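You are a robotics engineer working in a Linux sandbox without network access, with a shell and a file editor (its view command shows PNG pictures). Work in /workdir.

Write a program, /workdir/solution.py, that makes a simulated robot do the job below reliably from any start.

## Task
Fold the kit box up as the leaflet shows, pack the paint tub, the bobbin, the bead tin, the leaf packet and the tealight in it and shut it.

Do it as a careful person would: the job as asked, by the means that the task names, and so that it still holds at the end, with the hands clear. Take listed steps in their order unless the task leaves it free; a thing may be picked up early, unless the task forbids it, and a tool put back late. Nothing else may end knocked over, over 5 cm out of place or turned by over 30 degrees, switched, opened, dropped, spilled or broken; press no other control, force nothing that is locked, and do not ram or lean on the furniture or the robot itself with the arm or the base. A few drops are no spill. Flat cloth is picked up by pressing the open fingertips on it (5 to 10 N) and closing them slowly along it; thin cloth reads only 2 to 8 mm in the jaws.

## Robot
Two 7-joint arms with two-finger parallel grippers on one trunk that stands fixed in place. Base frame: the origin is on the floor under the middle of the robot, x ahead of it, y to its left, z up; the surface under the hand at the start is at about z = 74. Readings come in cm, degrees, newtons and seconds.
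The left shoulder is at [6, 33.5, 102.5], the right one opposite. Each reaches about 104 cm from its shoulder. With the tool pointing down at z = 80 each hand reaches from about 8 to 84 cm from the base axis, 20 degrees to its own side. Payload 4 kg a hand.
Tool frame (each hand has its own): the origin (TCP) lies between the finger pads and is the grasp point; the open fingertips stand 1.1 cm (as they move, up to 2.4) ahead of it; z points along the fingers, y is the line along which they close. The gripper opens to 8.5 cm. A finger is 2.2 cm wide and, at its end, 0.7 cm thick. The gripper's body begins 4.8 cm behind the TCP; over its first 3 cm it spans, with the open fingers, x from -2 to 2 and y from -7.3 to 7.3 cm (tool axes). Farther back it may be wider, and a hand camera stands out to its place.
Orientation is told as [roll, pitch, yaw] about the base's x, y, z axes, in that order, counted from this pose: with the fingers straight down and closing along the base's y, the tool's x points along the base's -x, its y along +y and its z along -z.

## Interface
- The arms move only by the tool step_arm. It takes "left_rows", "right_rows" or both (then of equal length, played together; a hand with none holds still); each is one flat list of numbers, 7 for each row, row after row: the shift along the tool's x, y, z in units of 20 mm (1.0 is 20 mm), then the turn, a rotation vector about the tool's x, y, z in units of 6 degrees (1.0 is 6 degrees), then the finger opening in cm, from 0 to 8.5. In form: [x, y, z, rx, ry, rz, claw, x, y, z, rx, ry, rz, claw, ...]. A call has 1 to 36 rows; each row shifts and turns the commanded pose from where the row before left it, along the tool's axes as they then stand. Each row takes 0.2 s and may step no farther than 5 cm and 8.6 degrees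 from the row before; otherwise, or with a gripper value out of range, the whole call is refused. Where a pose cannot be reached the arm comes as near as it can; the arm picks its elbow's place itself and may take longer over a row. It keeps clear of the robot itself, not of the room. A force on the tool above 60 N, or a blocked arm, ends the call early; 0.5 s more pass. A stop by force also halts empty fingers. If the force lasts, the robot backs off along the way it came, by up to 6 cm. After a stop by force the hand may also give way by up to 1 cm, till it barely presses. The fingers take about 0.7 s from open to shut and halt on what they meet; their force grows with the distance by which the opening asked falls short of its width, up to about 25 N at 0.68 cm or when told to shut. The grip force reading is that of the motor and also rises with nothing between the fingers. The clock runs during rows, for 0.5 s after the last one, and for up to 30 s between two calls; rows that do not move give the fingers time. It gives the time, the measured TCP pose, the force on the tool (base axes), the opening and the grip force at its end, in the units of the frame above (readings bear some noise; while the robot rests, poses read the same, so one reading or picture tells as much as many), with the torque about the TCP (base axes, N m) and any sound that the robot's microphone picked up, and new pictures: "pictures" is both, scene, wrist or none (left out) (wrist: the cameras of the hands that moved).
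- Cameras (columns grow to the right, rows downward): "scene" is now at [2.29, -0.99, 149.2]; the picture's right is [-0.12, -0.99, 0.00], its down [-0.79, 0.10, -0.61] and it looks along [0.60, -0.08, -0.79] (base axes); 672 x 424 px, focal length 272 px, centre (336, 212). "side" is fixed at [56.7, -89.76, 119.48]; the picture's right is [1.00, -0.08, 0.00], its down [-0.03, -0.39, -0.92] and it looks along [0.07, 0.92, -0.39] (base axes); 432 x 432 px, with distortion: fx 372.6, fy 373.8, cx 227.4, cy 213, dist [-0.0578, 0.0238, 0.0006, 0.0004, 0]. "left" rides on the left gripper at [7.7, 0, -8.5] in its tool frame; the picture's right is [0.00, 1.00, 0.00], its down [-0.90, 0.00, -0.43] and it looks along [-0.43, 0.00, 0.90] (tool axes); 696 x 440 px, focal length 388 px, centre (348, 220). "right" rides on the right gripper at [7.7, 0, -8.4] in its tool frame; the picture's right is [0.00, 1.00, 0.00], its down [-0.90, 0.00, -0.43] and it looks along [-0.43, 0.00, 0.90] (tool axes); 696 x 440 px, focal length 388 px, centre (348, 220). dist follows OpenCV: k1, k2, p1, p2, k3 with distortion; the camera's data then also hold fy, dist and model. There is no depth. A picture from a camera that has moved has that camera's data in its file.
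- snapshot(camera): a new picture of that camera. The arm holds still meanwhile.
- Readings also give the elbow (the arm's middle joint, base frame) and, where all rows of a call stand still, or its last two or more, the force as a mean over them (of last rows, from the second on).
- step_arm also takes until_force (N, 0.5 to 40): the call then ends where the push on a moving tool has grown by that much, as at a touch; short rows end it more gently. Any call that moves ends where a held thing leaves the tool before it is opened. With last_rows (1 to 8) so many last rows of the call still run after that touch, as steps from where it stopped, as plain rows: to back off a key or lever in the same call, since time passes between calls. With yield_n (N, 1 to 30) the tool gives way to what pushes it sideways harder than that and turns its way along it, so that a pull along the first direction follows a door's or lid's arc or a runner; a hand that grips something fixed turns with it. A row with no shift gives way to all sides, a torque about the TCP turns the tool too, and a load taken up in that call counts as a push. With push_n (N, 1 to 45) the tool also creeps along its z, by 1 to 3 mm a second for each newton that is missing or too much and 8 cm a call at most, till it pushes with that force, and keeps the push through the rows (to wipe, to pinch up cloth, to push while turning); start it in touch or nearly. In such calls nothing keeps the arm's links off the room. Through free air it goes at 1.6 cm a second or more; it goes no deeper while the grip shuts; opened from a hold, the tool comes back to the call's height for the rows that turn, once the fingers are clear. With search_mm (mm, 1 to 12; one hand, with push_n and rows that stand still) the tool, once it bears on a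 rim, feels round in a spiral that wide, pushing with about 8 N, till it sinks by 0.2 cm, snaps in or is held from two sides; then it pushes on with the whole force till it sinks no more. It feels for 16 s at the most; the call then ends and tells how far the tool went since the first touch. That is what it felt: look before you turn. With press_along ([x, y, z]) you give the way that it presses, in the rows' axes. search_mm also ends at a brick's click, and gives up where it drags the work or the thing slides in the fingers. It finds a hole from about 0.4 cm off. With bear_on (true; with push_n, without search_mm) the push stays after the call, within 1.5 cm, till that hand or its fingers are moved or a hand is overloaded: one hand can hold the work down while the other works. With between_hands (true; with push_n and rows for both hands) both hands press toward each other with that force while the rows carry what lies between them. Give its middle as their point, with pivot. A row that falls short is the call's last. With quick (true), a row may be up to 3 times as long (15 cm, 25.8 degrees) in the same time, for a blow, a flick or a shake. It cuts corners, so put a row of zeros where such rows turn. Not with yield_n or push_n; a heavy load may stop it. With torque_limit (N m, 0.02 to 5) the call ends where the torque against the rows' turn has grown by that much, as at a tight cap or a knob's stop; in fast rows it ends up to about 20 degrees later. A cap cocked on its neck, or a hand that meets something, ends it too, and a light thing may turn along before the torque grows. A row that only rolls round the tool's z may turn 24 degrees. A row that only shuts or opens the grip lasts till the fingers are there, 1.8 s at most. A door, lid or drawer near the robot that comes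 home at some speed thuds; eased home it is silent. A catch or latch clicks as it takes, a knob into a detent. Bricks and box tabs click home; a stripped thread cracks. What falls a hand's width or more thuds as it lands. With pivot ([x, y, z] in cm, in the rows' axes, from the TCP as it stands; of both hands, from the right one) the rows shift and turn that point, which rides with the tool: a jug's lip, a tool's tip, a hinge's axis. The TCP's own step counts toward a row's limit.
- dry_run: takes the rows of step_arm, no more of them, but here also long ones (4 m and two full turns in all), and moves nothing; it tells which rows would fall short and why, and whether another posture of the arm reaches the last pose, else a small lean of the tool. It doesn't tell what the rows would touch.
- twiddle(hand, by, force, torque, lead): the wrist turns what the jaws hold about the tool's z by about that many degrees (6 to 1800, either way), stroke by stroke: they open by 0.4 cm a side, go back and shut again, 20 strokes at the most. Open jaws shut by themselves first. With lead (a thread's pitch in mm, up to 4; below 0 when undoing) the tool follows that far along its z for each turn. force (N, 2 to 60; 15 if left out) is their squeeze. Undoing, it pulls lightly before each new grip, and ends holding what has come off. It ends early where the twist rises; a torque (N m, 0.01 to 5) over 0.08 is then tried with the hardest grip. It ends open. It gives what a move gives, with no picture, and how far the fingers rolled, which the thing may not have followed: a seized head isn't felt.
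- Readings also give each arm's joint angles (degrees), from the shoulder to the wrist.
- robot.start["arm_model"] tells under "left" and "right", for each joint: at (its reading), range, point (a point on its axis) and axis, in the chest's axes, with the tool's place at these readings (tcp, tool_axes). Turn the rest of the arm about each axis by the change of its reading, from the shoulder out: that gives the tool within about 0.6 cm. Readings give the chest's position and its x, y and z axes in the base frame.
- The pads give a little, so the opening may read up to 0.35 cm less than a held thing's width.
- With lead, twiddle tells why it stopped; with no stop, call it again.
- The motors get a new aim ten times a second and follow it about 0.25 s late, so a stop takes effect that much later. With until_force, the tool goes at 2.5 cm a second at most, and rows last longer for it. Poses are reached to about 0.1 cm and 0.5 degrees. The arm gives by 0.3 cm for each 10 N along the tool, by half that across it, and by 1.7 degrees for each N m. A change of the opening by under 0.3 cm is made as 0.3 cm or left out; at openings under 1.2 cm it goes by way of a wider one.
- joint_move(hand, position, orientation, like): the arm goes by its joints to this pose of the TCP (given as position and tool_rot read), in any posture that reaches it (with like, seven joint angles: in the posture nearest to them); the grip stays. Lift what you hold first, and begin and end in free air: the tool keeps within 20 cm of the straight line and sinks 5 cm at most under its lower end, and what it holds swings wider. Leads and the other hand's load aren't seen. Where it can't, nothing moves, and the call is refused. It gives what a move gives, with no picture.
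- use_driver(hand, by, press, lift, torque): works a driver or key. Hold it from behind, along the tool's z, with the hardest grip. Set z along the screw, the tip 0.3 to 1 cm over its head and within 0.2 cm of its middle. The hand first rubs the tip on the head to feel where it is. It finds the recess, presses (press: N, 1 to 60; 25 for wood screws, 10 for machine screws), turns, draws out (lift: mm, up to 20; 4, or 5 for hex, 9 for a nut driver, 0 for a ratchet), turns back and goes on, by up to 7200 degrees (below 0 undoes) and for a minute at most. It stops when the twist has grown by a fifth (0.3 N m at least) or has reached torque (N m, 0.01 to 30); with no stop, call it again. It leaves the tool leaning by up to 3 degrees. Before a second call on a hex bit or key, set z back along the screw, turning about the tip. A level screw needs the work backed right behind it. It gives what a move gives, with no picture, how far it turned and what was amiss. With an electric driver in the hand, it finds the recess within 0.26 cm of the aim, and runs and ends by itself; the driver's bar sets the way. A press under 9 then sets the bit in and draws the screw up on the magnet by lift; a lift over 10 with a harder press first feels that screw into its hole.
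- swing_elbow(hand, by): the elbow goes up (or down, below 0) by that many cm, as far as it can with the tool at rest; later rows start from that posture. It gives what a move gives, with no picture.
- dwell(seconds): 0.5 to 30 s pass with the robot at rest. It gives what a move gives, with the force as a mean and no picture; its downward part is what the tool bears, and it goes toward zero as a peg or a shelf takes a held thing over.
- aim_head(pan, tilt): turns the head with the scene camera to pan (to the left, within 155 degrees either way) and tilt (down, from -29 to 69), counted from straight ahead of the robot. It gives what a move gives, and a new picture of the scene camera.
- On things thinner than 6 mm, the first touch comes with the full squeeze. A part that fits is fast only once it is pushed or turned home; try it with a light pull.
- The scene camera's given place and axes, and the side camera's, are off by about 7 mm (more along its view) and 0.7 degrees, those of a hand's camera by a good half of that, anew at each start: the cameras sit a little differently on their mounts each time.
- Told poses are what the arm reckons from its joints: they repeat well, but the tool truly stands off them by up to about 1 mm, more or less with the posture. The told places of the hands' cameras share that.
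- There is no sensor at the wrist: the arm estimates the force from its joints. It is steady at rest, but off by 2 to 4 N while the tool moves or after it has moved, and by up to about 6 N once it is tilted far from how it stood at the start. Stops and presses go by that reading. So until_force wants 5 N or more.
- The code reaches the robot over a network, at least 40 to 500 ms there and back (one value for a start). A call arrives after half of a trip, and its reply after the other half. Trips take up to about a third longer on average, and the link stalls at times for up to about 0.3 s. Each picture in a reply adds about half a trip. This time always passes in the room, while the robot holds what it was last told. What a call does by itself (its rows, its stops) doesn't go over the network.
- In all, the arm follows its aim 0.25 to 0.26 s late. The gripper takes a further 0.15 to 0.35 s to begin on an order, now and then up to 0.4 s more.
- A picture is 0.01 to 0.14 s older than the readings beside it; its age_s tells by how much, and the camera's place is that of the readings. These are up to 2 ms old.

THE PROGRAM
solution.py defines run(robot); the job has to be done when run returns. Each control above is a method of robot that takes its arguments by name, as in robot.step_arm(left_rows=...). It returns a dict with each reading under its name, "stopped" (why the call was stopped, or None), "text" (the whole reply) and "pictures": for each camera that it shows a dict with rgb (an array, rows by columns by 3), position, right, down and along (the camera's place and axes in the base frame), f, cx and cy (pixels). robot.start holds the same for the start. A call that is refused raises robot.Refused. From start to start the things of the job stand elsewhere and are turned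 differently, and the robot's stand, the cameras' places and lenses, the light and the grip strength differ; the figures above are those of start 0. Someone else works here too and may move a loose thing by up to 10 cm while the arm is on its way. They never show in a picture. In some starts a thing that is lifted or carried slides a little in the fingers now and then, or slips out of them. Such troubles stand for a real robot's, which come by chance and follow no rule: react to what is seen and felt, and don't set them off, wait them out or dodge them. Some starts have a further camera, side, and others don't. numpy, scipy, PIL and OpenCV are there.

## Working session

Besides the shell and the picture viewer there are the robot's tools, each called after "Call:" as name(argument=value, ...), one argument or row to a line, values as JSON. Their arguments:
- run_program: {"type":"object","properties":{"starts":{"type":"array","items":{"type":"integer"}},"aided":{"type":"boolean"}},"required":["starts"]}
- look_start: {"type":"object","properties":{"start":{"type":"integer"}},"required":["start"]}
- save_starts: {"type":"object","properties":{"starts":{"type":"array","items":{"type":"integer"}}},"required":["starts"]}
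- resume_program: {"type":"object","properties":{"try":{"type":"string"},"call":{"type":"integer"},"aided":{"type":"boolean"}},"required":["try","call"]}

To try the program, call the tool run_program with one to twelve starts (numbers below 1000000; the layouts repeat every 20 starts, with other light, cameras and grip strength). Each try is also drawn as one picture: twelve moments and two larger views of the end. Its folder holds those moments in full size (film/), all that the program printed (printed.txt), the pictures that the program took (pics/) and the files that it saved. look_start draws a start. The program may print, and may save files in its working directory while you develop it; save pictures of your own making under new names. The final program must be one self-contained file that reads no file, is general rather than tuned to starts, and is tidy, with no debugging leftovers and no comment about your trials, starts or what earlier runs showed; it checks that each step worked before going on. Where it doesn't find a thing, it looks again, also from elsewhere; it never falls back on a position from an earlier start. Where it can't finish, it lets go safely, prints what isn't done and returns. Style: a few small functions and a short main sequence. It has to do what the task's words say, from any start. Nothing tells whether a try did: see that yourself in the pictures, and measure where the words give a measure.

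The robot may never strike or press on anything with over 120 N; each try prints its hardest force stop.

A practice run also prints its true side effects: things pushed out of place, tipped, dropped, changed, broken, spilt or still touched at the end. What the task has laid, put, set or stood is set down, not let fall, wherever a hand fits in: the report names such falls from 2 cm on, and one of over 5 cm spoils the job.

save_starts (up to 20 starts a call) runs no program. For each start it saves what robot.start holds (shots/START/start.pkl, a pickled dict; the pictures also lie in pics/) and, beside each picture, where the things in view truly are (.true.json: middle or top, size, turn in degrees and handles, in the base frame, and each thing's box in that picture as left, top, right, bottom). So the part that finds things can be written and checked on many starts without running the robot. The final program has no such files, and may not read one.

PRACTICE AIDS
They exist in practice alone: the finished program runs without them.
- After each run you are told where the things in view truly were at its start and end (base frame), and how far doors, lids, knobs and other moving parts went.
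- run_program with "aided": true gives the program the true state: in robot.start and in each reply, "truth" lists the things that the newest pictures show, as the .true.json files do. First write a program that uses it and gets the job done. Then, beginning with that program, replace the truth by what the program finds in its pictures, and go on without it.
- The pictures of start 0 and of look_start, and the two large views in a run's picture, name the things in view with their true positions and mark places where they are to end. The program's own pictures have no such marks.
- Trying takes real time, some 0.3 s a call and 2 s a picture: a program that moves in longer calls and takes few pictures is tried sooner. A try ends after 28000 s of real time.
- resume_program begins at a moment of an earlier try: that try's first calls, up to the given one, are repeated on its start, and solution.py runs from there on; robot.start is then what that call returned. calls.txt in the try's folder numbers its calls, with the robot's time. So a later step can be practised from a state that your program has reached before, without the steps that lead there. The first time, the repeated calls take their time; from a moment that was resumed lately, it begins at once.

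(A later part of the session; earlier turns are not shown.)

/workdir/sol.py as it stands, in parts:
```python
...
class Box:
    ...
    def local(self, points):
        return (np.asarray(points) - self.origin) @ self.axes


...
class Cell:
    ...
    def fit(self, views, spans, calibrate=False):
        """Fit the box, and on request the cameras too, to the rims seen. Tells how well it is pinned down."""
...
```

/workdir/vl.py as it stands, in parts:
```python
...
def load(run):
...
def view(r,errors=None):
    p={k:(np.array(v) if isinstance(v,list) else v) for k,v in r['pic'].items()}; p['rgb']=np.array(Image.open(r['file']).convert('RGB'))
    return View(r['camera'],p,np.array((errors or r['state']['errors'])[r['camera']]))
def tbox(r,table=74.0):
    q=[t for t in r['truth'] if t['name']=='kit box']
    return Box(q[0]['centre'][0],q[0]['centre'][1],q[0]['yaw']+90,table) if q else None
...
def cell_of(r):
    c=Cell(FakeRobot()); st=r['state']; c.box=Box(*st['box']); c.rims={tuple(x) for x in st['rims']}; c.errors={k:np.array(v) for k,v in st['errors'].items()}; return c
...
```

```bash
cd /workdir && sed -n 700,1000p sol.py
```

```text
    return cell.edge_angle(cell.right, edge, 0, 90)


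def tip_tray(hand):
    def pushing(tilt, bite=0.55):
        return pose(*about_back_crease(np.array([-7.3 + bite, -1, 2.2]), tilt), 0, touch=(-FINGER, 0))

    hand.reach(pushing(0, -1.2), 9)
    hand.move(pushing(0, 0), pushing(0), *map(pushing, range(0, 21, 2)), step=0.5)
    if hand.move(*map(pushing, range(24, 93, 4)), step=1, until_force=25):
        hand.move(*[pushing(92)] * 8, *(pushing(tilt, 0.3) for tilt in range(88, 55, -4)), pushing(56, -1), step=1)
    hand.move(shifted(hand.aim(), x=-2, z=2.5), step=1)


def fold_back(cell):
    """Bend the back wall's crease by tipping the tray up over it, while the lid is held flat."""
    wall = pose(-6.78, FRONT_Y, 2, 90)
    cell.locate()
    pinch_front(cell.left, wall)
    slide_box(cell, wall, LID_WORK_X)
    cell.left.park(8, 270)
    cell.right.park(-4, 0)
    with lid_hold(cell, cell.left, 1.5):
        cell.rims -= both("tray foot", "tray top")
        tip_tray(cell.right)
        if tray_tilt(cell) < 30:
            raise Trouble("the back wall's crease did not give")


def lid_hold(cell, hand, y):
    return held_down(cell, hand, pose(18.5, y, CARD, 270 * hand.side, 0, 25 * hand.side), 35)


def fold_lid_edges(cell):
    """The flap stays springy, since it is what holds the lid shut; the wings are to stand square."""
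    cell.right.park(20, 0)
    for hand, holder, y in ((cell.right, cell.left, 1.5), (cell.left, cell.right, -3)):
        with lid_hold(cell, holder, y):
            if hand is cell.right:
                hand.move(pose(27, -12, 10, 0))
                fold(hand, Panel("lid's flap", (25.4, 0), (1, 0), 4.0, 0), 100, 45)
                cell.rims -= both("flap")
                hand.park(20, -270)
            fold(hand, Panel(f"{hand.name} wing", (19.5, 9.2 * hand.side), (0, hand.side), 4.05, 270 * hand.side,
                             -10), 156, 82)
            cell.rims -= {("wing", hand.side)}
            hand.park(19)


def set_tray_down(cell):
    """Rock the tray back on to its floor, which lifts the lid."""
    def pinching(tilt):
        axes = turn(y=tilt) @ tool_axes(90, 0, 40)
        return pose(*about_back_crease(np.array([-6.78, 3, 2.6]), tilt), *tool_angles(axes, 90))

    hand, tilt = cell.left, tray_tilt(cell)
    cell.right.park(8, -270, 20)
    hand.park(8, 90, 20)
    pinch_front(hand, pinching(tilt))
    hand.move(*map(pinching, np.linspace(tilt, 0, 9)), step=1.5, twist=4)
    slide_box(cell, pinching(0), PACKING_X)
    cell.rims = both("tray foot", "tray top")
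    hand.park(-2, 0)
    cell.locate()


# ---------------------------------------------------------------- packing

def blobs(view, good):
    """The outlines of the patches that have a good's colour, from its purest shade to its faintest."""
    hue, saturation, value = cv2.split(cv2.cvtColor(cv2.blur(view.rgb, (3, 3)), cv2.COLOR_RGB2HSV_FULL))
    for share in (1.0, 0.8, 0.65, 0.5):
        if good.hue:
            mask = ((hue * 1.406 - good.hue[0]) % 360 <= np.ptp(good.hue)) & (saturation > share * good.purity)
        else:
            mask = (saturation < 45) & (value > share * good.purity)
        mask = cv2.morphologyEx(mask.astype(np.uint8), cv2.MORPH_CLOSE, np.ones((3, 3)))
        for contour in cv2.findContours(mask, cv2.RETR_EXTERNAL, cv2.CHAIN_APPROX_NONE)[0]:
            hull = cv2.convexHull(contour)[:, 0]
            whole = hull.min() > 1 and (hull.max(0) < np.array(mask.shape[::-1]) - 2).all()
            if whole and cv2.contourArea(contour) > max(0.7 * cv2.contourArea(hull), 60):
                yield hull


def ground_under(cell, view, x, y):
    """The height of what a good stands on: the box's floor, the wooden table or the grey board."""
    if in_box(Spot(x, y, 0, 0)):
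        return CARD
    ring = np.array([[(x, y, BOARD) + 3.3 * np.append(unit(angle), 0) for angle in range(0, 360, 10)]])
    return 0.0 if np.nanmedian(view.sample(view.teal, cell.box.world(ring))) < 0.2 else BOARD


def spot_good(cell, good, views):
    """Where a good stands according to the first view that shows it, or None."""
    def measure(view, hull, ground):
        outline = cell.box.local(view.on_plane(hull, cell.box.table + ground + good.band))[:, :2]
        (x, y), sides, angle = cv2.minAreaRect(outline.astype(np.float32))
        return np.abs(np.sort(sides) - good.size).max(), Spot(x, y, ground, angle + 90 * (sides[0] < sides[1]))

    for view in views:
        found = []
        for hull in blobs(view, good):
            _, spot = measure(view, hull, BOARD)
            if -22 < spot.x < 36 and -30 < spot.y < 55:
                found.append(measure(view, hull, ground_under(cell, view, spot.x, spot.y)))
        if found and min(found)[0] < 0.6 + 0.8 * (good.height - good.band):
            return min(found)[1]
    return None


def find_good(cell, good):
    """Look for a good from where the hand is, and then from other places."""
    for lookout in (None, (-4, 28), (-4, 5), (10, 38), (-12, 18)):
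        if lookout:
            cell.left.reach(pose(*lookout, 22, 0, 0, 15), 11)
        spot = spot_good(cell, good, cell.look("left", "scene"))
        if spot:
            return spot
    raise Trouble(f"the {good.name} is not to be seen")


def in_box(spot):
    return abs(spot.x) < FLOOR_X - 1.5 and abs(spot.y) < FLOOR_Y - 1.5


def holding(good, x, y, z, yaw, lean, gap):
    """The hand on a good that stands at x, y, z; it leans about the line of its grip, away from its camera."""
    return pose(x, y, z + good.grip, yaw, *(lean * unit(yaw)), gap=gap)


def choose_grip(cell, good, spot):
    """The yaw and the least lean with which the hand gets both to the good and to its place."""
    def reached(x, y, yaw, lean):
        wrists = [cell.box.world([x, y, z] - 33.4 * tool_axes(yaw, *(lean * unit(yaw)))[:, 2]) for z in (1, 9)]
        return all(WRIST_REACH[0] < np.linalg.norm(wrist - LEFT_SHOULDER) < WRIST_REACH[1] for wrist in wrists)

    round_good = good.size[0] == good.size[1]
    yaws = range(0, 271, 15) if round_good else [(spot.yaw + 20) % 180 - 20 + half for half in (0, 180)]
    for lean in (0, 8, 16, 24, 32):
        for yaw in sorted(yaws, key=lambda yaw: abs(yaw - good.place[2])):
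            if reached(spot.x, spot.y, yaw, lean) and reached(*good.place, lean):
                return yaw, lean
    raise Trouble(f"the {good.name} is out of reach")


def carry(cell, good, spot):
    """Try once to take a good to its place in the box."""
    hand, width, high = cell.left, good.size[0], WALL + 1.3
    yaw, lean = choose_grip(cell, good, spot)
    hand.reach(holding(good, spot.x, spot.y, high + 1, yaw, lean, width + 2.4), 10)
    near = spot_good(cell, good, cell.look("left"))
    if not near or np.hypot(near.x - spot.x, near.y - spot.y) > 2.5:
        return
    hand.move(holding(good, near.x, near.y, near.z + good.height, yaw, lean, width + 2.4))
    if hand.touch(holding(good, *near[:3], yaw, lean, width + 2.4), force=7, step=0.5):
        return
    hand.grip(width - 1)
    x, y, place_yaw = good.place
    for goal in ((near.x, near.y, high, yaw), (x, 17, high, place_yaw), (x, y, high, place_yaw)):
        if abs(hand.read("grip_width") - width) > 0.7:
            return
        hand.move(holding(good, *goal, lean, width - 1), step=2)
    hand.touch(holding(good, x, y, CARD, place_yaw, lean, width - 1), force=6, step=0.5)
    hand.grip(width + 0.6)


def pack_goods(cell):
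    cell.right.park(8, -180, 16)
    for good in GOODS:
        for _ in range(5):
            spot = find_good(cell, good)
            if in_box(spot):
                break
            carry(cell, good, spot)
            cell.left.move(shifted(cell.left.aim(), z=max(11 - cell.left.aim()[2], 0)), step=1.5)
        else:
            raise Trouble(f"the {good.name} could not be packed")


# ---------------------------------------------------------------- shutting

def lid_point(wall, bend, r, flap=0.0, flap_r=0.0):
    """x and z on the lid's outside, with the back wall up and the lid and its flap bent on by these angles."""
    lid = wall + bend
    point = 4.95 * unit(wall) + r * unit(lid) + flap_r * unit(lid + flap) + CARD / 2 * unit(lid + flap - 90)
    return point + (FLOOR_X, CARD / 2)


def tuck_flap(cell):
    """Push the lid over from behind, slide on over its edge, and bend the flap in behind the front wall."""
    hand = cell.right

    def finger(point, face, y=FRONT_Y):
        return pose(point[0], y, point[1], -180, 0, -15, touch=(face * FINGER, 0))

    def behind(wall, bend):
        if wall + bend < 90:
            return finger(lid_point(wall, bend, 13.4) - (0, 2.1), -1, 0)
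        return finger(lid_point(wall, bend, 11.3) + (0, 0.2), -1, np.interp(wall + bend, [100, 150], [0, FRONT_Y]))

    hand.reach(shifted(behind(22, 0), y=-14), 12)
    hand.move(behind(22, 0))
    hand.move(*(behind(wall, max(0, wall / 3 - 15)) for wall in range(25, 77, 3)),
              *(behind(min(90, 70.5 + bend / 2), bend) for bend in range(15, 61, 5)), step=1)
    hand.move(*(finger(lid_point(90, 65, 13.3, 53, r) + (0, 0.2), 1) for r in (0, 2)), step=0.7)
    hand.move(finger((-6.0, 8.7), 1), finger((-4.85, 7.8), 1), step=0.4)
    hand.move(finger((-4.9, 6.6), 1), step=0.4)
    if hand.force()[2] < 12:
        hand.move(finger((-5.5, 5.6), 1), step=0.4)
    tucked = hand.force()[2] < 12
    hand.move(*[shifted(hand.aim(), x=-1.3, z=0.1)] * 3, step=0.4)
    hand.reach(finger((-8.5, 13), 0), 13)
    return tucked


def lid_angle(cell):
    """Look from the left how far the lid is bent down; it is shut at 90 degrees."""
    def edge(bend, inset):
        return [np.insert(lid_point(90, bend, r), 1, inset - 9.2) for r in np.linspace(10, 12.5, 30)]

    cell.left.reach(pose(-4, 12, 16, 270, 0, 30, gap=6), 12)
    return cell.edge_angle(cell.left, edge, 60, 100)


def shut_box(cell):
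    hand = cell.right
    for _ in range(3):
        cell.left.park(-8, 0)
        with held_down(cell, cell.left, pose(-7.5, 8.3, WALL, 0, 0, 40), 22):
            tucked = tuck_flap(cell)
        if tucked:
            hand.reach(pose(-3.5, 0, 8, -180), 13)
            hand.touch(pose(-3.5, 0, WALL, -180), force=10, step=0.3)
        hand.park(8, -180, 16)
        if tucked and lid_angle(cell) > 85:
            return
    raise Trouble("the lid would not stay shut")


# ---------------------------------------------------------------- the job

def let_go(cell):
    """Set down what a hand holds, and lift both hands clear."""
    for hand in (cell.left, cell.right):
        try:
            hand.sync()
            if hand.read("finger_force") > 10 and hand.read("grip_width") > 0.5:
                if hand.read("grip_width") > 3:
                    hand.touch(shifted(hand.aim(), z=-hand.aim()[2]), force=6, step=0.5)
                hand.grip(min(hand.read("grip_width") + 1.5, 8.5))
            hand.move(shifted(hand.aim(), z=max(18 - hand.aim()[2], 0)), step=1.5)
        except (Trouble, cell.robot.Refused) as trouble:
            print(f"While letting go: {trouble}.")


STEPS = [survey, fold_sides, fold_ears, fold_front, fold_back, fold_lid_edges, set_tray_down, pack_goods, shut_box]


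def run(robot):
    cell = Cell(robot)
    for index, step in enumerate(STEPS):
        try:
            step(cell)
        except (Trouble, robot.Refused) as trouble:
            print(f"Stopped: {trouble}.")
            print("Not done:", ", ".join(rest.__name__.replace("_", " ") for rest in STEPS[index:]))
            let_go(cell)
            return
    print("The box is folded, packed and shut.")
```

```bash
cd /workdir && cat dev.py && cat mkd.py && cat vl.py && cat lg.sh sm.py last.sh
```

```text
# ================================================================ development wrapper
import json, sys
SHORT = {'left side': 'LS', 'right side': 'RS', 'left front ear': 'LFE', 'right front ear': 'RFE', 'left back ear': 'LBE',
         'right back ear': 'RBE', 'front wall': 'FW', 'wall top': 'WT', 'inner wall': 'IW', 'back wall': 'BW', 'lid': 'LID',
         'left lid wing': 'LW', 'right lid wing': 'RW', 'lid flap': 'FL'}


def log(*a):
    with open('log.txt', 'a') as f:
        print(*a, file=f)


def fmt(v, n=2):
    return ','.join(f'{c:.{n}f}' for c in v)


class Spy:
    def __init__(s, robot):
        s.r, s.start, s.Refused, s.n, s.cell, s.ang, s.T = robot, robot.start, robot.Refused, CONF.get('call', 0), None, {}, {}
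        s.lastbox, s.held = '', {}

    def __getattr__(s, name):
        def call(**k):
            if name == 'step_arm' and CONF.get('pics'):
                f = sys._getframe(1)
                while f and f.f_code.co_name not in CONF['pics']: f = f.f_back
                if f: k['pictures'] = 'both'
            try:
                o = getattr(s.r, name)(**k)
            except s.r.Refused as e:
                log('REFUSED', name, e); raise
            s.n += 1
            s.note(name, k, o)
            return o
        return call

    def note(s, name, k, o):
        f, chain = sys._getframe(2), []
        while f:
            if f.f_code.co_name not in ('call', 'move', '<listcomp>', 'run', '<module>', '__enter__', '__exit__', 'look', '<genexpr>') and f.f_code.co_filename == log.__code__.co_filename:
                chain.append(f'{f.f_code.co_name}:{f.f_lineno}' if not chain or len(chain) < 2 else f.f_code.co_name)
            f = f.f_back
        t = o.get('truth', [])
        t = t if isinstance(t, list) else t['things']
        s.T.update({q['name']: q for q in t})
        d = {SHORT[q['name'][8:]]: q['now'] for q in t if 'now' in q}
        ch = [n for n in SHORT.values() if n in d and abs(d[n] - s.ang.get(n, 0)) > CONF.get("eps", 0.9)]
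        s.ang.update({n: d[n] for n in ch})
        box, b, h, h2 = s.cell.box, '', '', ''
        for q in t:
            if q['name'] == 'kit box':
                b = f"box({fmt(box.local(q['centre'])[:2])}) y{q['yaw'] + 90 - box.yaw:.1f}" + (f" tilt{q['tilt']}" if q['tilt'] else '')
        if b == s.lastbox: b = ''
        elif b: s.lastbox = b
        for hand in (s.cell.left, s.cell.right):
            if hand.name + '_rows' in k:
                R = Rotation.from_euler('xyz', o[hand.name + '_tool_rot'], degrees=True).as_matrix() @ DOWN
                p, g = np.array(o[hand.name + '_position']), o[hand.name + '_grip_width']
                h += f" {hand.name[0].upper()}({fmt(box.local(p + R[:, 2] * tip_length(g)))})"
                if np.linalg.norm(p - hand.tcp) > 0.25: h += f" e({fmt(p - hand.tcp, 1)})"
                h += f" F({fmt(o[hand.name + '_contact_force'], 0)})" + (f" g{g}" if g > 0.01 else '')
                if CONF.get('joints'): h += f" J({fmt(o[hand.name + '_joint angles'], 0)})"
            elif name == 'step_arm':
                F = o[hand.name + '_contact_force']
                if np.linalg.norm(F) > 8 or s.held.get(hand.name): h2 = f" o({fmt(F, 0)})"
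                s.held[hand.name] = np.linalg.norm(F) > 8
        h += h2
        ex = [l[:160] for l in o['text'].split('\n') if l and not l.startswith(('t:', 'left_', 'right_', 'chest', 'head', 'truth', 'right joints', 'left joints', 'stopped'))]
        log(f"#{s.n} {o.get('t', 0):.0f}s [{'<'.join(chain[:3])}]{h or ' ' + k.get('camera', name)} | {' '.join(f'{n}={d[n]:.0f}' for n in ch)} {b} {(o.get('stopped') or '')[:60]} {ex or ''}")
        if 'camera' in k and CONF.get('dump'):
            pic = o['pictures'][k['camera']]
            meta = {key: np.asarray(v).tolist() for key, v in pic.items() if key != 'rgb'}
            with open('views.jsonl', 'a') as f:
                print(json.dumps(dict(call=s.n, camera=k['camera'], chain=chain, pic=meta, truth=t, state=state_of(s.cell))), file=f)


def state_of(cell):
    b = cell.box
    extra = {k: v for k, v in vars(cell).items() if isinstance(v, (int, float, str))}
    return dict(box=[float(v) for v in (b.x, b.y, b.yaw, b.table)], rims=sorted(cell.rims), extra=extra,
                errors={k: v.tolist() for k, v in cell.errors.items()},
                hands=[[float(h.yaw), float(h.gap)] for h in (cell.left, cell.right)])


def mark(cell, name):
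    with open('state.jsonl', 'a') as f:
        print(json.dumps(dict(step=name, call=cell.robot.n, **state_of(cell))), file=f)
    log(f'==== {name} (after call {cell.robot.n})', ' '.join(f'{k}={v:.0f}' for k, v in cell.robot.ang.items() if abs(v) > 0.5))


def run(robot):
    spy = Spy(robot)
    cell = spy.cell = Cell(spy)
    steps = STEPS
    if 'state' in CONF:
        st = CONF['state']
        cell.box, cell.rims = Box(*st['box']), {tuple(r) for r in st['rims']}
        cell.errors = {k: np.array(v) for k, v in st['errors'].items()}
        vars(cell).update(st['extra'])
        for h, (yaw, gap) in zip((cell.left, cell.right), st['hands']):
            h.yaw, h.gap = yaw, gap
        steps = steps[[f.__name__ for f in steps].index(st['step']):]
    if 'TEST' in globals():
        steps = TEST
    for step in steps:
        mark(cell, step.__name__)
        if step.__name__ == CONF.get('until'):
            return
        try:
            step(cell)
        except (Trouble, robot.Refused) as trouble:
            log('TROUBLE', trouble); print('TROUBLE', step.__name__, trouble)
            spy.snapshot(camera='scene')
            let_go(cell)
            mark(cell, 'trouble')
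            return
    mark(cell, 'done')


def _noting(name):
    inner = getattr(Cell, name)
    def wrap(self, *a, **k):
        out = inner(self, *a, **k)
        log('SEEN', name, getattr(a[1], 'func', a[1]).__qualname__, out)
        return out
    setattr(Cell, name, wrap)


_noting('edge_angle')
#!/usr/bin/env python3
"""mkd.py [from=RUN[.START]:STEP|CALL] [until=STEP] [test=FILE] [dump=0] [pics=f,g] -> solution.py = sol.py + dev.py (+ test file defining TEST)"""
import sys, json, glob, rd
a = dict(x.split('=') for x in sys.argv[1:]); conf = dict(dump=int(a.get('dump', 1)))
if 'pics' in a: conf['pics'] = a['pics'].split(',')
if 'eps' in a: conf['eps'] = float(a['eps'])
if 'joints' in a: conf['joints'] = 1
if 'until' in a: conf['until'] = a['until']
if 'from' in a:
    run, step = a['from'].split(':'); d = rd.rdir(run)
    marks = list(map(json.loads, open(d + '/state.jsonl')))
    if step.isdigit():
        n = int(step)
        c = [dict(v['state'], call=v['call']) for v in map(json.loads, open(d + '/views.jsonl'))] + marks
        st = dict(max((s for s in c if s['call'] <= n), key=lambda s: s['call']), call=n, step=[m for m in marks if m['call'] <= n][-1]['step'])
    else:
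        st = [s for s in marks if s['step'] == step][0]
    conf.update(state=st, call=st['call']); print('resume', d.split('/')[1], 'call', st['call'])
src = open('sol.py').read() + open('dev.py').read() + (open(a['test']).read() if 'test' in a else '') + f'\nCONF = {conf!r}\n'
open('solution.py', 'w').write(src); compile(src, 'solution.py', 'exec')
import json,glob,numpy as np,cv2
from PIL import Image
import sol
from sol import *
np.set_printoptions(precision=2,suppress=True,linewidth=200)
def load(run):
    d=__import__('rd').rdir(run); out=[]
    rec=[json.loads(l) for l in open(d+'/views.jsonl')]
    fs=sorted(f for f in glob.glob(d+'/pics/*.png'))
    metas=[]
    for f in fs:
        try: metas.append((f,json.load(open(f[:-4]+'.json'))))
        except Exception: pass
    used=set()
    for r in rec:
        c=[f for f,m in metas if f.endswith(r['camera']+'.png') and f not in used and '/000_' not in f and np.allclose(m['position'],r['pic']['position'],atol=0.02) and abs(m.get('age_s',0)-r['pic']['age_s'])<1e-6]
        if not c: continue
        used.add(c[0]); r['file']=c[0]; out.append(r)
    return out
def view(r,errors=None):
    p={k:(np.array(v) if isinstance(v,list) else v) for k,v in r['pic'].items()}; p['rgb']=np.array(Image.open(r['file']).convert('RGB'))
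    return View(r['camera'],p,np.array((errors or r['state']['errors'])[r['camera']]))
def tbox(r,table=74.0):
    q=[t for t in r['truth'] if t['name']=='kit box']
    return Box(q[0]['centre'][0],q[0]['centre'][1],q[0]['yaw']+90,table) if q else None
class FakeRobot:
    def __init__(s):
        import pickle; s.start=pickle.load(open('shots/9/start.pkl','rb'))
def cell_of(r):
    c=Cell(FakeRobot()); st=r['state']; c.box=Box(*st['box']); c.rims={tuple(x) for x in st['rims']}; c.errors={k:np.array(v) for k,v in st['errors'].items()}; return c
def ortho(v,box,z,xr=(-20,32),yr=(-17,17),s=20):
    X,Y=np.meshgrid(np.arange(xr[0],xr[1],1/s),np.arange(yr[1],yr[0],-1/s))
    return v.sample(v.rgb,box.world(np.dstack([X,Y,np.full_like(X,z)])),0)
def sheet(imgs,cols,path='v/a.png'):
    h=max(i.shape[0] for i in imgs); w=max(i.shape[1] for i in imgs); W=np.zeros((h*((len(imgs)+cols-1)//cols),w*cols,3),np.uint8)
    for k,i in enumerate(imgs): W[k//cols*h:k//cols*h+i.shape[0],k%cols*w:k%cols*w+i.shape[1]]=i
    Image.fromarray(W).save(path)
#!/bin/bash
# lg.sh [run[.start]] [grep pattern] [width] : the log without the lines that tell nothing new
if [ -z "$1" ]; then d=$(ls -d runs/*|tail -1); else d=$(python3 -c "import rd;print(rd.rdir('$1'))"); fi
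sed "s/\['taken'\]//; s/stopped in row \([0-9]*\) ([a-z]* hand): the force on the tool.*/STOP\1/; s/  */ /g; s/:[0-9]*<\([a-z_]*:[0-9]*\)<[a-z_]*/<\1/" $d/log.txt | grep -vE '(scene|left|right) \| *$' | grep -vE '\[(reach|release|park).*\| *$' | grep -E "${2:-.}" | cut -c1-${3:-170}; echo $d $(tail -1 $d/calls.txt) $(date +%T)
#!/usr/bin/env python3
"""sm.py FIRST [LAST]: one-line summaries of runs"""
import sys,glob,re
a=int(sys.argv[1]); b=int(sys.argv[2]) if len(sys.argv)>2 else 9999
for d in sorted(glob.glob('runs/*')):
    if not a<=int(d[5:8])<=b: continue
    try: L=open(d+'/log.txt').read().split('\n')
    except FileNotFoundError: print(d,'no log'); continue
    prev={}; out=[]
    for l in L:
        if l.startswith('===='):
            ang=dict(re.findall(r'([A-Z]+)=(-?\d+)',l)); ch=[f'{k}{v}' for k,v in ang.items() if abs(int(v)-int(prev.get(k,0)))>2]; prev.update({k:v for k,v in ang.items() if k+v in ch})
            out.append(' '.join(ch)+' >'+l.split()[1].replace('fold_','')[:5]+':'+re.search(r'call (\d+)',l).group(1))
        elif l.startswith(('TROUBLE','REFUSED','NOTE')): out.append(l[:110])
    print(d[5:],' '.join(out))
#!/bin/bash
# montage of the last try's pictures after the start ones: last.sh [dir] [max]
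d=${1:-$(ls -d runs/* | tail -1)}
python3 - "$d" "${2:-6}" <<'PY'
import sys,glob
from PIL import Image
fs=sorted(f for f in glob.glob(sys.argv[1]+'/pics/*.png') if '/000_' not in f)[-int(sys.argv[2]):]
W=Image.new('RGB',(696*2,440*((len(fs)+1)//2)))
for i,f in enumerate(fs): W.paste(Image.open(f),((i%2)*696,(i//2)*440))
W.save('v/a.png'); print([f.split('/')[-1] for f in fs])
PY
```

```bash
cd /workdir && cat rc.py; cat x/v3.py; ls x runs | tail -60; ./sm.py 71
```

```text
"""offline reach check: wrist distance from the shoulder for all commanded rows"""
import sys,json,pickle,inspect,numpy as np, sol
from sol import *
class Fake:
    class Refused(Exception): pass
    def __init__(s): s.start=pickle.load(open('shots/9/start.pkl','rb')); s.o=dict(s.start); s.bad={}; s.rows=0
    def step_arm(s,**k):
        o=s.o=dict(s.o,stopped=None,text='heard: click, click')
        for n,side in (('left',1),('right',-1)):
            if n+'_rows' not in k: continue
            p=np.array(o[n+'_position']); R=Rotation.from_euler('xyz',o[n+'_tool_rot'],degrees=True).as_matrix()@DOWN
            fr=[f for f in inspect.stack(0) if f.filename.endswith('sol.py') and f.function not in('call','move','reach','touch','park','<listcomp>')]; key=n[0]+' '+'<'.join(f'{f.function}:{f.lineno}' for f in fr[:2])
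            for r in np.reshape(k[n+'_rows'],(-1,7)):
                assert np.linalg.norm(r[:3])*2<5 and np.linalg.norm(r[3:6])*6<8.6 and 0<=r[6]<=8.5,(key,r)
                p=p+R@r[:3]*2; R=R@turn(*(r[3:6]*6)); d=np.linalg.norm(p-31*R[:,2]-[6,33.5*side,102.5]); s.rows+=1
                if not 25.5<d<72.5 and abs(d-49)>abs(s.bad.get(key,49)-49): s.bad[key]=d
            o[n+'_position']=p; o[n+'_tool_rot']=Rotation.from_matrix(R@DOWN).as_euler('xyz',degrees=True); o[n+'_grip_width']=s.width if r[6]<s.width else r[6]
        return o
    def aim_head(s,**k): return s.o
    def joint_move(s,hand,position,orientation,like): s.o=dict(s.o,text='',**{hand+'_position':np.array(position,float),hand+'_tool_rot':orientation}); return s.o
    width=1.0
def check(bx,by,board,yaw=0):
    r=Fake(); cell=Cell(r); B=Box(bx,by,yaw,74)
    Cell.look=lambda s,*c:[]; Cell.track=lambda s,*a,**k:True; Cell.edge_angle=lambda s,h,e,lo,hi:(np.array([e(lo,0),e(hi,.8)])[:,:,2],40 if hi==90 else 88)[1]; Cell.fit=lambda s,*a,**k:99
    sol.find_blank=lambda c:setattr(c,'box',B)
    def force(s):
        fr=[f.function for f in inspect.stack(0)]
        if fr[1]=='pry': return np.array([*inspect.currentframe().f_back.f_locals['panel'].outward*9,0])
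        return np.array([0,0,30. if 'tuck_flap' not in fr else 0])
    Hand.force=force
    def touch(s,goal,force=5,step=.2):
        f=inspect.currentframe().f_back; fn=f.f_code.co_name
        if fn=='pry':
            p=f.f_locals['panel']; goal=p.pose(p.length,0,gap=2) if force==7 else p.pose(p.length+.7,0,gap=2)
        if fn=='survey': goal=pose(*goal[:2],CARD,*goal[3:6])
        s.move(goal); return fn in('pry','survey')
    Hand.touch=touch
    for name,val in PATCH.items(): setattr(sol,name,val)
    rel={'paint tub':(7.5,5),'bobbin':(7.5,-5),'bead tin':(0,0),'leaf packet':(-7.5,5),'tealight':(-7.5,-5.5)}; n={}
    def spot(c,g,v):
        n[g.name]=n.get(g.name,0)+1; r.width=g.size[0]
        if n[g.name]==1: return None
        return Spot(*c.box.local([*(np.array(board)+rel[g.name]),74])[:2],.9,90) if n[g.name]<=3 else Spot(*g.place[:2],.25,0)
    sol.spot_good=spot
    for st in STEPS:
        try: st(cell)
        except Trouble as e: print('   TROUBLE',st.__name__,e)
    print((bx,by),r.rows,{k:round(float(v),1) for k,v in r.bad.items()})
PATCH={}
if __name__=='__main__':
    seen=set()
    for i in range(20):
        T={}
        for cam in('scene','left'): T.update({t['name']:t for t in json.load(open(f'shots/{i}/pics/000_{cam}.true.json'))['things']})
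        c=tuple(T['kit box']['centre'][:2])
        if c not in seen: seen.add(c); print(i,end=' '); check(*c,T['bead tin']['centre'][:2])
import sys; sys.path.insert(0,'.')
from vl import *
def ea(view, box, edge, low, high):
    angles = np.arange(low, high)
    face, cut = (view.sample(view.teal, box.world(np.array([edge(a, inset) for a in angles]))) for inset in (0.8, 0))
    s=np.nan_to_num(face - cut).mean(1)
    return int(angles[s.argmax()]), round(float(s.max()),2)
ims=[]
for run in ('71.1','71.5','71.12','71.10'):
  for r in load(run):
    ch=' '.join(r['chain']); v=None
    if 'track' in ch: continue
    if 'tray_tilt' in ch:
        v=view(r); box=cell_of(r).box; tb=[t for t in r['truth'] if t['name']=='kit box']
        out=[ea(v,box,lambda a,inset: about_back_crease(np.array([(x,-y,4.97-inset) for x in np.linspace(x0,x1,40)]),a),0,90) for y in (9.53,9.75) for x0,x1 in ((-5,5),(-5,-1))]
        print(run,r['call'],out,tb and tb[0]['tilt'])
    if 'lid_angle' in ch:
        v=view(r); box=cell_of(r).box
        print(run,'lid',ea(v,box,lambda bend,inset:[np.insert(lid_point(90, bend, r), 1, inset - 9.2) for r in np.linspace(10, 12.5, 30)],60,100))
    if 'angle:' in ch and 'fold_lid' in ch and abs(r['pic']['position'][1]-cell_of(r).box.y)<9:
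        v=view(r); print(run,'flap',ea(v,cell_of(r).box,Panel("f", (25.4, 0), (1, 0), 4.0, 0).edge,0,130))
    if v is not None and run in('71.1','71.5'): ims.append(cv2.resize(v.rgb,(522,330)))
sheet(ims,3)
036_start9
037_start9
038_start9
039_start9
040_start9
041_start9
042_start9
043_start9
044_start9
045_start9
046_start9
047_start9
048_start9
049_start9
050_start9
051_start9
052_start9
053_start9
054_start9
055_start12
056_start9
057_start9
058_start9
059_start9
060_start9
061_start0
061_start1
061_start10
061_start12
061_start2
061_start3
061_start5
061_start6
062_start5
063_start5
064_start5
065_start5
066_start5
067_start12
068_start12
069_start12
070_start1
070_start5
071_start1
071_start10
071_start12
071_start5

x:
p1.py
p2.py
p3.py
p4.py
p5.py
p6.py
p7.py
p8.py
v1.py
v2.py
v3.py
071_start1  >surve:0  >sides:28 RS85 RFE-16 RBE-16 LS84 LFE-13 LBE-13 >ears:76 RFE88 RBE89 LFE88 LBE89 >front:122 RS89 LS89 WT82 IW98 FW90 >back:170 BW39 >lid_e:200 FL57 RW90 LW88 >set_t:266
071_start10  >surve:0  >sides:28 RS85 RFE-19 RBE-19 LS83 LFE-9 LBE-9 >ears:76 RFE89 RBE90 LFE88 LBE90 >front:122 RS89 LS89 FW89 WT83 IW95 >back:170 BW40 >lid_e:200 FL56 RW90 LW89 >set_t:266 BW37 >pack_:282  >shut_:372 WT87 IW92 LID92 FL87 >done:399
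071_start12  >surve:0  >sides:28 RS84 RFE-12 RBE-12 LS85 LFE-15 LBE-15 >ears:76 RFE89 RBE88 LFE88 LBE90 >front:122 RS89 LS88 FW90 WT81 IW98 >back:170 BW39 >lid_e:200 FL56 RW90 LW89 >set_t:266 BW36 >pack_:282  >shut_:358 WT87 IW92 LID92 FL87 >done:385
071_start5  >surve:0  >sides:28 RS84 RFE-14 RBE-14 LS84 LFE-13 LBE-13 >ears:76 RFE91 RBE89 LFE88 LBE90 >front:126 RS89 LS89 FW90 WT81 IW98 >back:174 BW40 >lid_e:204 FL57 RW90 LW89 >set_t:270 BW36 >pack_:286  >shut_:372 WT88 IW92 LID92 FL87 >done:403
```

```bash
cd /workdir && cat > x/v4.py <<'E'
import sys; sys.path.insert(0,'.')
from vl import *
for run in sys.argv[1:]:
    R=load(run); i=0
    print(run)
    for i,r in enumerate(R):
        ch=' '.join(r['chain'])
        if 'track' in ch and r['camera']=='scene' and i+2<len(R):
            c=cell_of(r); vs=[view(q) for q in R[i:i+3]]
            tb=[tbox(q) for q in R[i:i+3] if tbox(q)]
            if not c.rims or not tb: continue
            s=c.fit(vs,(1.0,0.4)); tb=tb[0]
            print('  ',r['call'],[x.split(':')[0] for x in r['chain'][-2:]],sorted({n for n,_ in c.rims}),'pin %.0f'%s,'err',c.box.local(tb.origin)[:2],'%.1f'%(tb.yaw-c.box.yaw),'tab %.2f'%c.box.table)
E
python3 x/v4.py 71.5 71.10 71.12 | cut -c1-170
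```

```text
71.5
   29 ['held_down', 'fold_sides'] ['flap', 'front', 'side', 'wing'] pin 146 err [-0.03  0.07] -0.5 tab 74.03
   34 ['held_down', 'fold_sides'] ['flap', 'front', 'side', 'wing'] pin 93 err [0.04 0.14] -0.5 tab 74.03
   53 ['held_down', 'fold_sides'] ['flap', 'front', 'side', 'wing'] pin 126 err [-0.03  0.06] -0.5 tab 74.03
   58 ['held_down', 'fold_sides'] ['flap', 'front', 'side', 'wing'] pin 115 err [-0.07  0.06] -0.6 tab 74.03
   77 ['held_down', 'fold_ears'] ['flap', 'front', 'wing'] pin 94 err [0.04 0.08] -0.3 tab 74.03
   82 ['held_down', 'fold_ears'] ['flap', 'front', 'wing'] pin 80 err [-0.03  0.06] -0.4 tab 74.03
   96 ['fold_ear_pair', 'fold_ears'] ['flap', 'front', 'wing'] pin 33 err [0.01 0.05] -0.5 tab 74.03
   104 ['held_down', 'fold_ears'] ['flap', 'front', 'wing'] pin 93 err [-0.04  0.12] -0.4 tab 74.03
   109 ['held_down', 'fold_ears'] ['flap', 'front', 'wing'] pin 68 err [0.03 0.09] -0.3 tab 74.03
   129 ['held_down', 'fold_front'] ['flap', 'front', 'wing'] pin 87 err [-0.01  0.04] -0.1 tab 74.03
   134 ['held_down', 'fold_front'] ['flap', 'front', 'wing'] pin 52 err [-0.09 -0.01] -0.0 tab 74.03
   143 ['raise_front', 'fold_front'] ['flap', 'wing'] pin 35 err [0.02 0.1 ] -0.2 tab 74.03
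   152 ['roll_inner_wall', 'fold_front'] ['flap', 'wing'] pin 35 err [-0.02  0.07] -0.2 tab 74.03
   175 ['locate', 'fold_back'] ['flap', 'tray foot', 'tray top', 'wing'] pin 83 err [-0.06  0.04] -0.3 tab 74.03
   187 ['held_down', 'fold_back'] ['flap', 'tray foot', 'tray top', 'wing'] pin 110 err [-0.06  0.16] -0.0 tab 74.03
   192 ['held_down', 'fold_back'] ['flap', 'tray foot', 'tray top', 'wing'] pin 63 err [0.04 0.21] 0.0 tab 74.03
   207 ['held_down', 'fold_lid_edges'] ['flap', 'wing'] pin 69 err [1.48 0.1 ] 0.2 tab 74.03
   212 ['held_down', 'fold_lid_edges'] ['flap', 'wing'] pin 73 err [1.71 0.14] 0.2 tab 74.03
   247 ['held_down', 'fold_lid_edges'] ['wing'] pin 17 err [ 1.47 -0.07] -0.2 tab 74.03
   252 ['held_down', 'fold_lid_edges'] ['wing'] pin 18 err [ 1.52 -0.14] 0.1 tab 74.03
   284 ['locate', 'set_tray_down'] ['tray foot', 'tray top'] pin 37 err [-0.56  0.08] -0.5 tab 74.03
   374 ['held_down', 'shut_box'] ['tray foot', 'tray top'] pin 42 err [-0.53  0.09] -0.4 tab 74.03
   379 ['held_down', 'shut_box'] ['tray foot', 'tray top'] pin 36 err [-0.44  0.08] -0.4 tab 74.03
   400 ['lid_angle', 'shut_box'] ['tray foot', 'tray top'] pin 37 err [-0.54  0.12] -0.6 tab 74.03
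71.10
   29 ['held_down', 'fold_sides'] ['flap', 'front', 'side', 'wing'] pin 139 err [ 0.13 -0.03] -0.0 tab 73.99
   34 ['held_down', 'fold_sides'] ['flap', 'front', 'side', 'wing'] pin 84 err [0.2  0.05] -0.1 tab 73.99
   53 ['held_down', 'fold_sides'] ['flap', 'front', 'side', 'wing'] pin 123 err [ 0.18 -0.01] 0.2 tab 73.99
   58 ['held_down', 'fold_sides'] ['flap', 'front', 'side', 'wing'] pin 102 err [ 0.13 -0.04] 0.3 tab 73.99
   77 ['held_down', 'fold_ears'] ['flap', 'front', 'wing'] pin 94 err [ 0.09 -0.  ] 0.5 tab 73.99
   82 ['held_down', 'fold_ears'] ['flap', 'front', 'wing'] pin 80 err [ 0.04 -0.08] 0.6 tab 73.99
   100 ['held_down', 'fold_ears'] ['flap', 'front', 'wing'] pin 99 err [ 0.14 -0.1 ] 0.6 tab 73.99
   105 ['held_down', 'fold_ears'] ['flap', 'front', 'wing'] pin 73 err [0.17 0.05] 0.5 tab 73.99
   125 ['held_down', 'fold_front'] ['flap', 'front', 'wing'] pin 98 err [ 0.18 -0.06] -0.0 tab 73.99
   130 ['held_down', 'fold_front'] ['flap', 'front', 'wing'] pin 44 err [ 0.15 -0.08] -0.0 tab 73.99
   139 ['raise_front', 'fold_front'] ['flap', 'wing'] pin 21 err [ 0.14 -0.01] -0.2 tab 73.99
   148 ['roll_inner_wall', 'fold_front'] ['flap', 'wing'] pin 20 err [ 0.1  -0.09] -0.2 tab 73.99
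   171 ['locate', 'fold_back'] ['flap', 'tray foot', 'tray top', 'wing'] pin 81 err [ 0.13 -0.09] 0.6 tab 73.99
   183 ['held_down', 'fold_back'] ['flap', 'tray foot', 'tray top', 'wing'] pin 91 err [ 0.09 -0.05] 0.5 tab 73.99
   188 ['held_down', 'fold_back'] ['flap', 'tray foot', 'tray top', 'wing'] pin 52 err [-0.12 -0.02] -0.3 tab 73.99
   203 ['held_down', 'fold_lid_edges'] ['flap', 'wing'] pin 104 err [1.72 0.02] 0.4 tab 73.99
   208 ['held_down', 'fold_lid_edges'] ['flap', 'wing'] pin 78 err [1.71 0.02] 0.6 tab 73.99
   243 ['held_down', 'fold_lid_edges'] ['wing'] pin 17 err [ 1.69 -0.03] -0.6 tab 73.99
   248 ['held_down', 'fold_lid_edges'] ['wing'] pin 17 err [1.69 0.01] -0.6 tab 73.99
   280 ['locate', 'set_tray_down'] ['tray foot', 'tray top'] pin 37 err [-0.36 -0.07] 0.2 tab 73.99
   374 ['held_down', 'shut_box'] ['tray foot', 'tray top'] pin 36 err [-0.36 -0.06] 0.2 tab 73.99
   379 ['held_down', 'shut_box'] ['tray foot', 'tray top'] pin 36 err [-0.37 -0.11] 0.0 tab 73.99
71.12
   29 ['held_down', 'fold_sides'] ['flap', 'front', 'side', 'wing'] pin 137 err [0.02 0.03] -0.2 tab 73.98
   34 ['held_down', 'fold_sides'] ['flap', 'front', 'side', 'wing'] pin 100 err [0.   0.07] -0.2 tab 73.98
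   53 ['held_down', 'fold_sides'] ['flap', 'front', 'side', 'wing'] pin 124 err [-0.    0.06] -0.1 tab 73.98
   58 ['held_down', 'fold_sides'] ['flap', 'front', 'side', 'wing'] pin 107 err [0.07 0.05] -0.2 tab 73.98
   77 ['held_down', 'fold_ears'] ['flap', 'front', 'wing'] pin 101 err [0.09 0.09] -0.2 tab 73.98
   82 ['held_down', 'fold_ears'] ['flap', 'front', 'wing'] pin 76 err [0.07 0.07] -0.3 tab 73.98
   100 ['held_down', 'fold_ears'] ['flap', 'front', 'wing'] pin 98 err [0.04 0.06] -0.3 tab 73.98
   105 ['held_down', 'fold_ears'] ['flap', 'front', 'wing'] pin 79 err [0.1  0.12] -0.3 tab 73.98
   125 ['held_down', 'fold_front'] ['flap', 'front', 'wing'] pin 98 err [0.02 0.11] -0.1 tab 73.98
   130 ['held_down', 'fold_front'] ['flap', 'front', 'wing'] pin 52 err [-0.02  0.07] -0.1 tab 73.98
   139 ['raise_front', 'fold_front'] ['flap', 'wing'] pin 29 err [0.04 0.01] 0.2 tab 73.98
   148 ['roll_inner_wall', 'fold_front'] ['flap', 'wing'] pin 29 err [ 0.01 -0.02] -0.7 tab 73.98
   171 ['locate', 'fold_back'] ['flap', 'tray foot', 'tray top', 'wing'] pin 87 err [-0.04 -0.02] -0.2 tab 73.98
   183 ['held_down', 'fold_back'] ['flap', 'tray foot', 'tray top', 'wing'] pin 121 err [-0.   -0.02] -0.4 tab 73.98
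   188 ['held_down', 'fold_back'] ['flap', 'tray foot', 'tray top', 'wing'] pin 84 err [0.06 0.04] -0.4 tab 73.98
   203 ['held_down', 'fold_lid_edges'] ['flap', 'wing'] pin 88 err [1.69 0.03] -0.3 tab 73.98
   208 ['held_down', 'fold_lid_edges'] ['flap', 'wing'] pin 79 err [1.72 0.14] -0.5 tab 73.98
   243 ['held_down', 'fold_lid_edges'] ['wing'] pin 14 err [ 1.73 -0.11] 0.1 tab 73.98
   248 ['held_down', 'fold_lid_edges'] ['wing'] pin 16 err [ 1.75 -0.21] 0.4 tab 73.98
   280 ['locate', 'set_tray_down'] ['tray foot', 'tray top'] pin 65 err [-0.37 -0.02] -0.9 tab 73.98
   360 ['held_down', 'shut_box'] ['tray foot', 'tray top'] pin 71 err [-0.38 -0.02] -0.7 tab 73.98
   365 ['held_down', 'shut_box'] ['tray foot', 'tray top'] pin 64 err [-0.25  0.01] -0.8 tab 73.98
```

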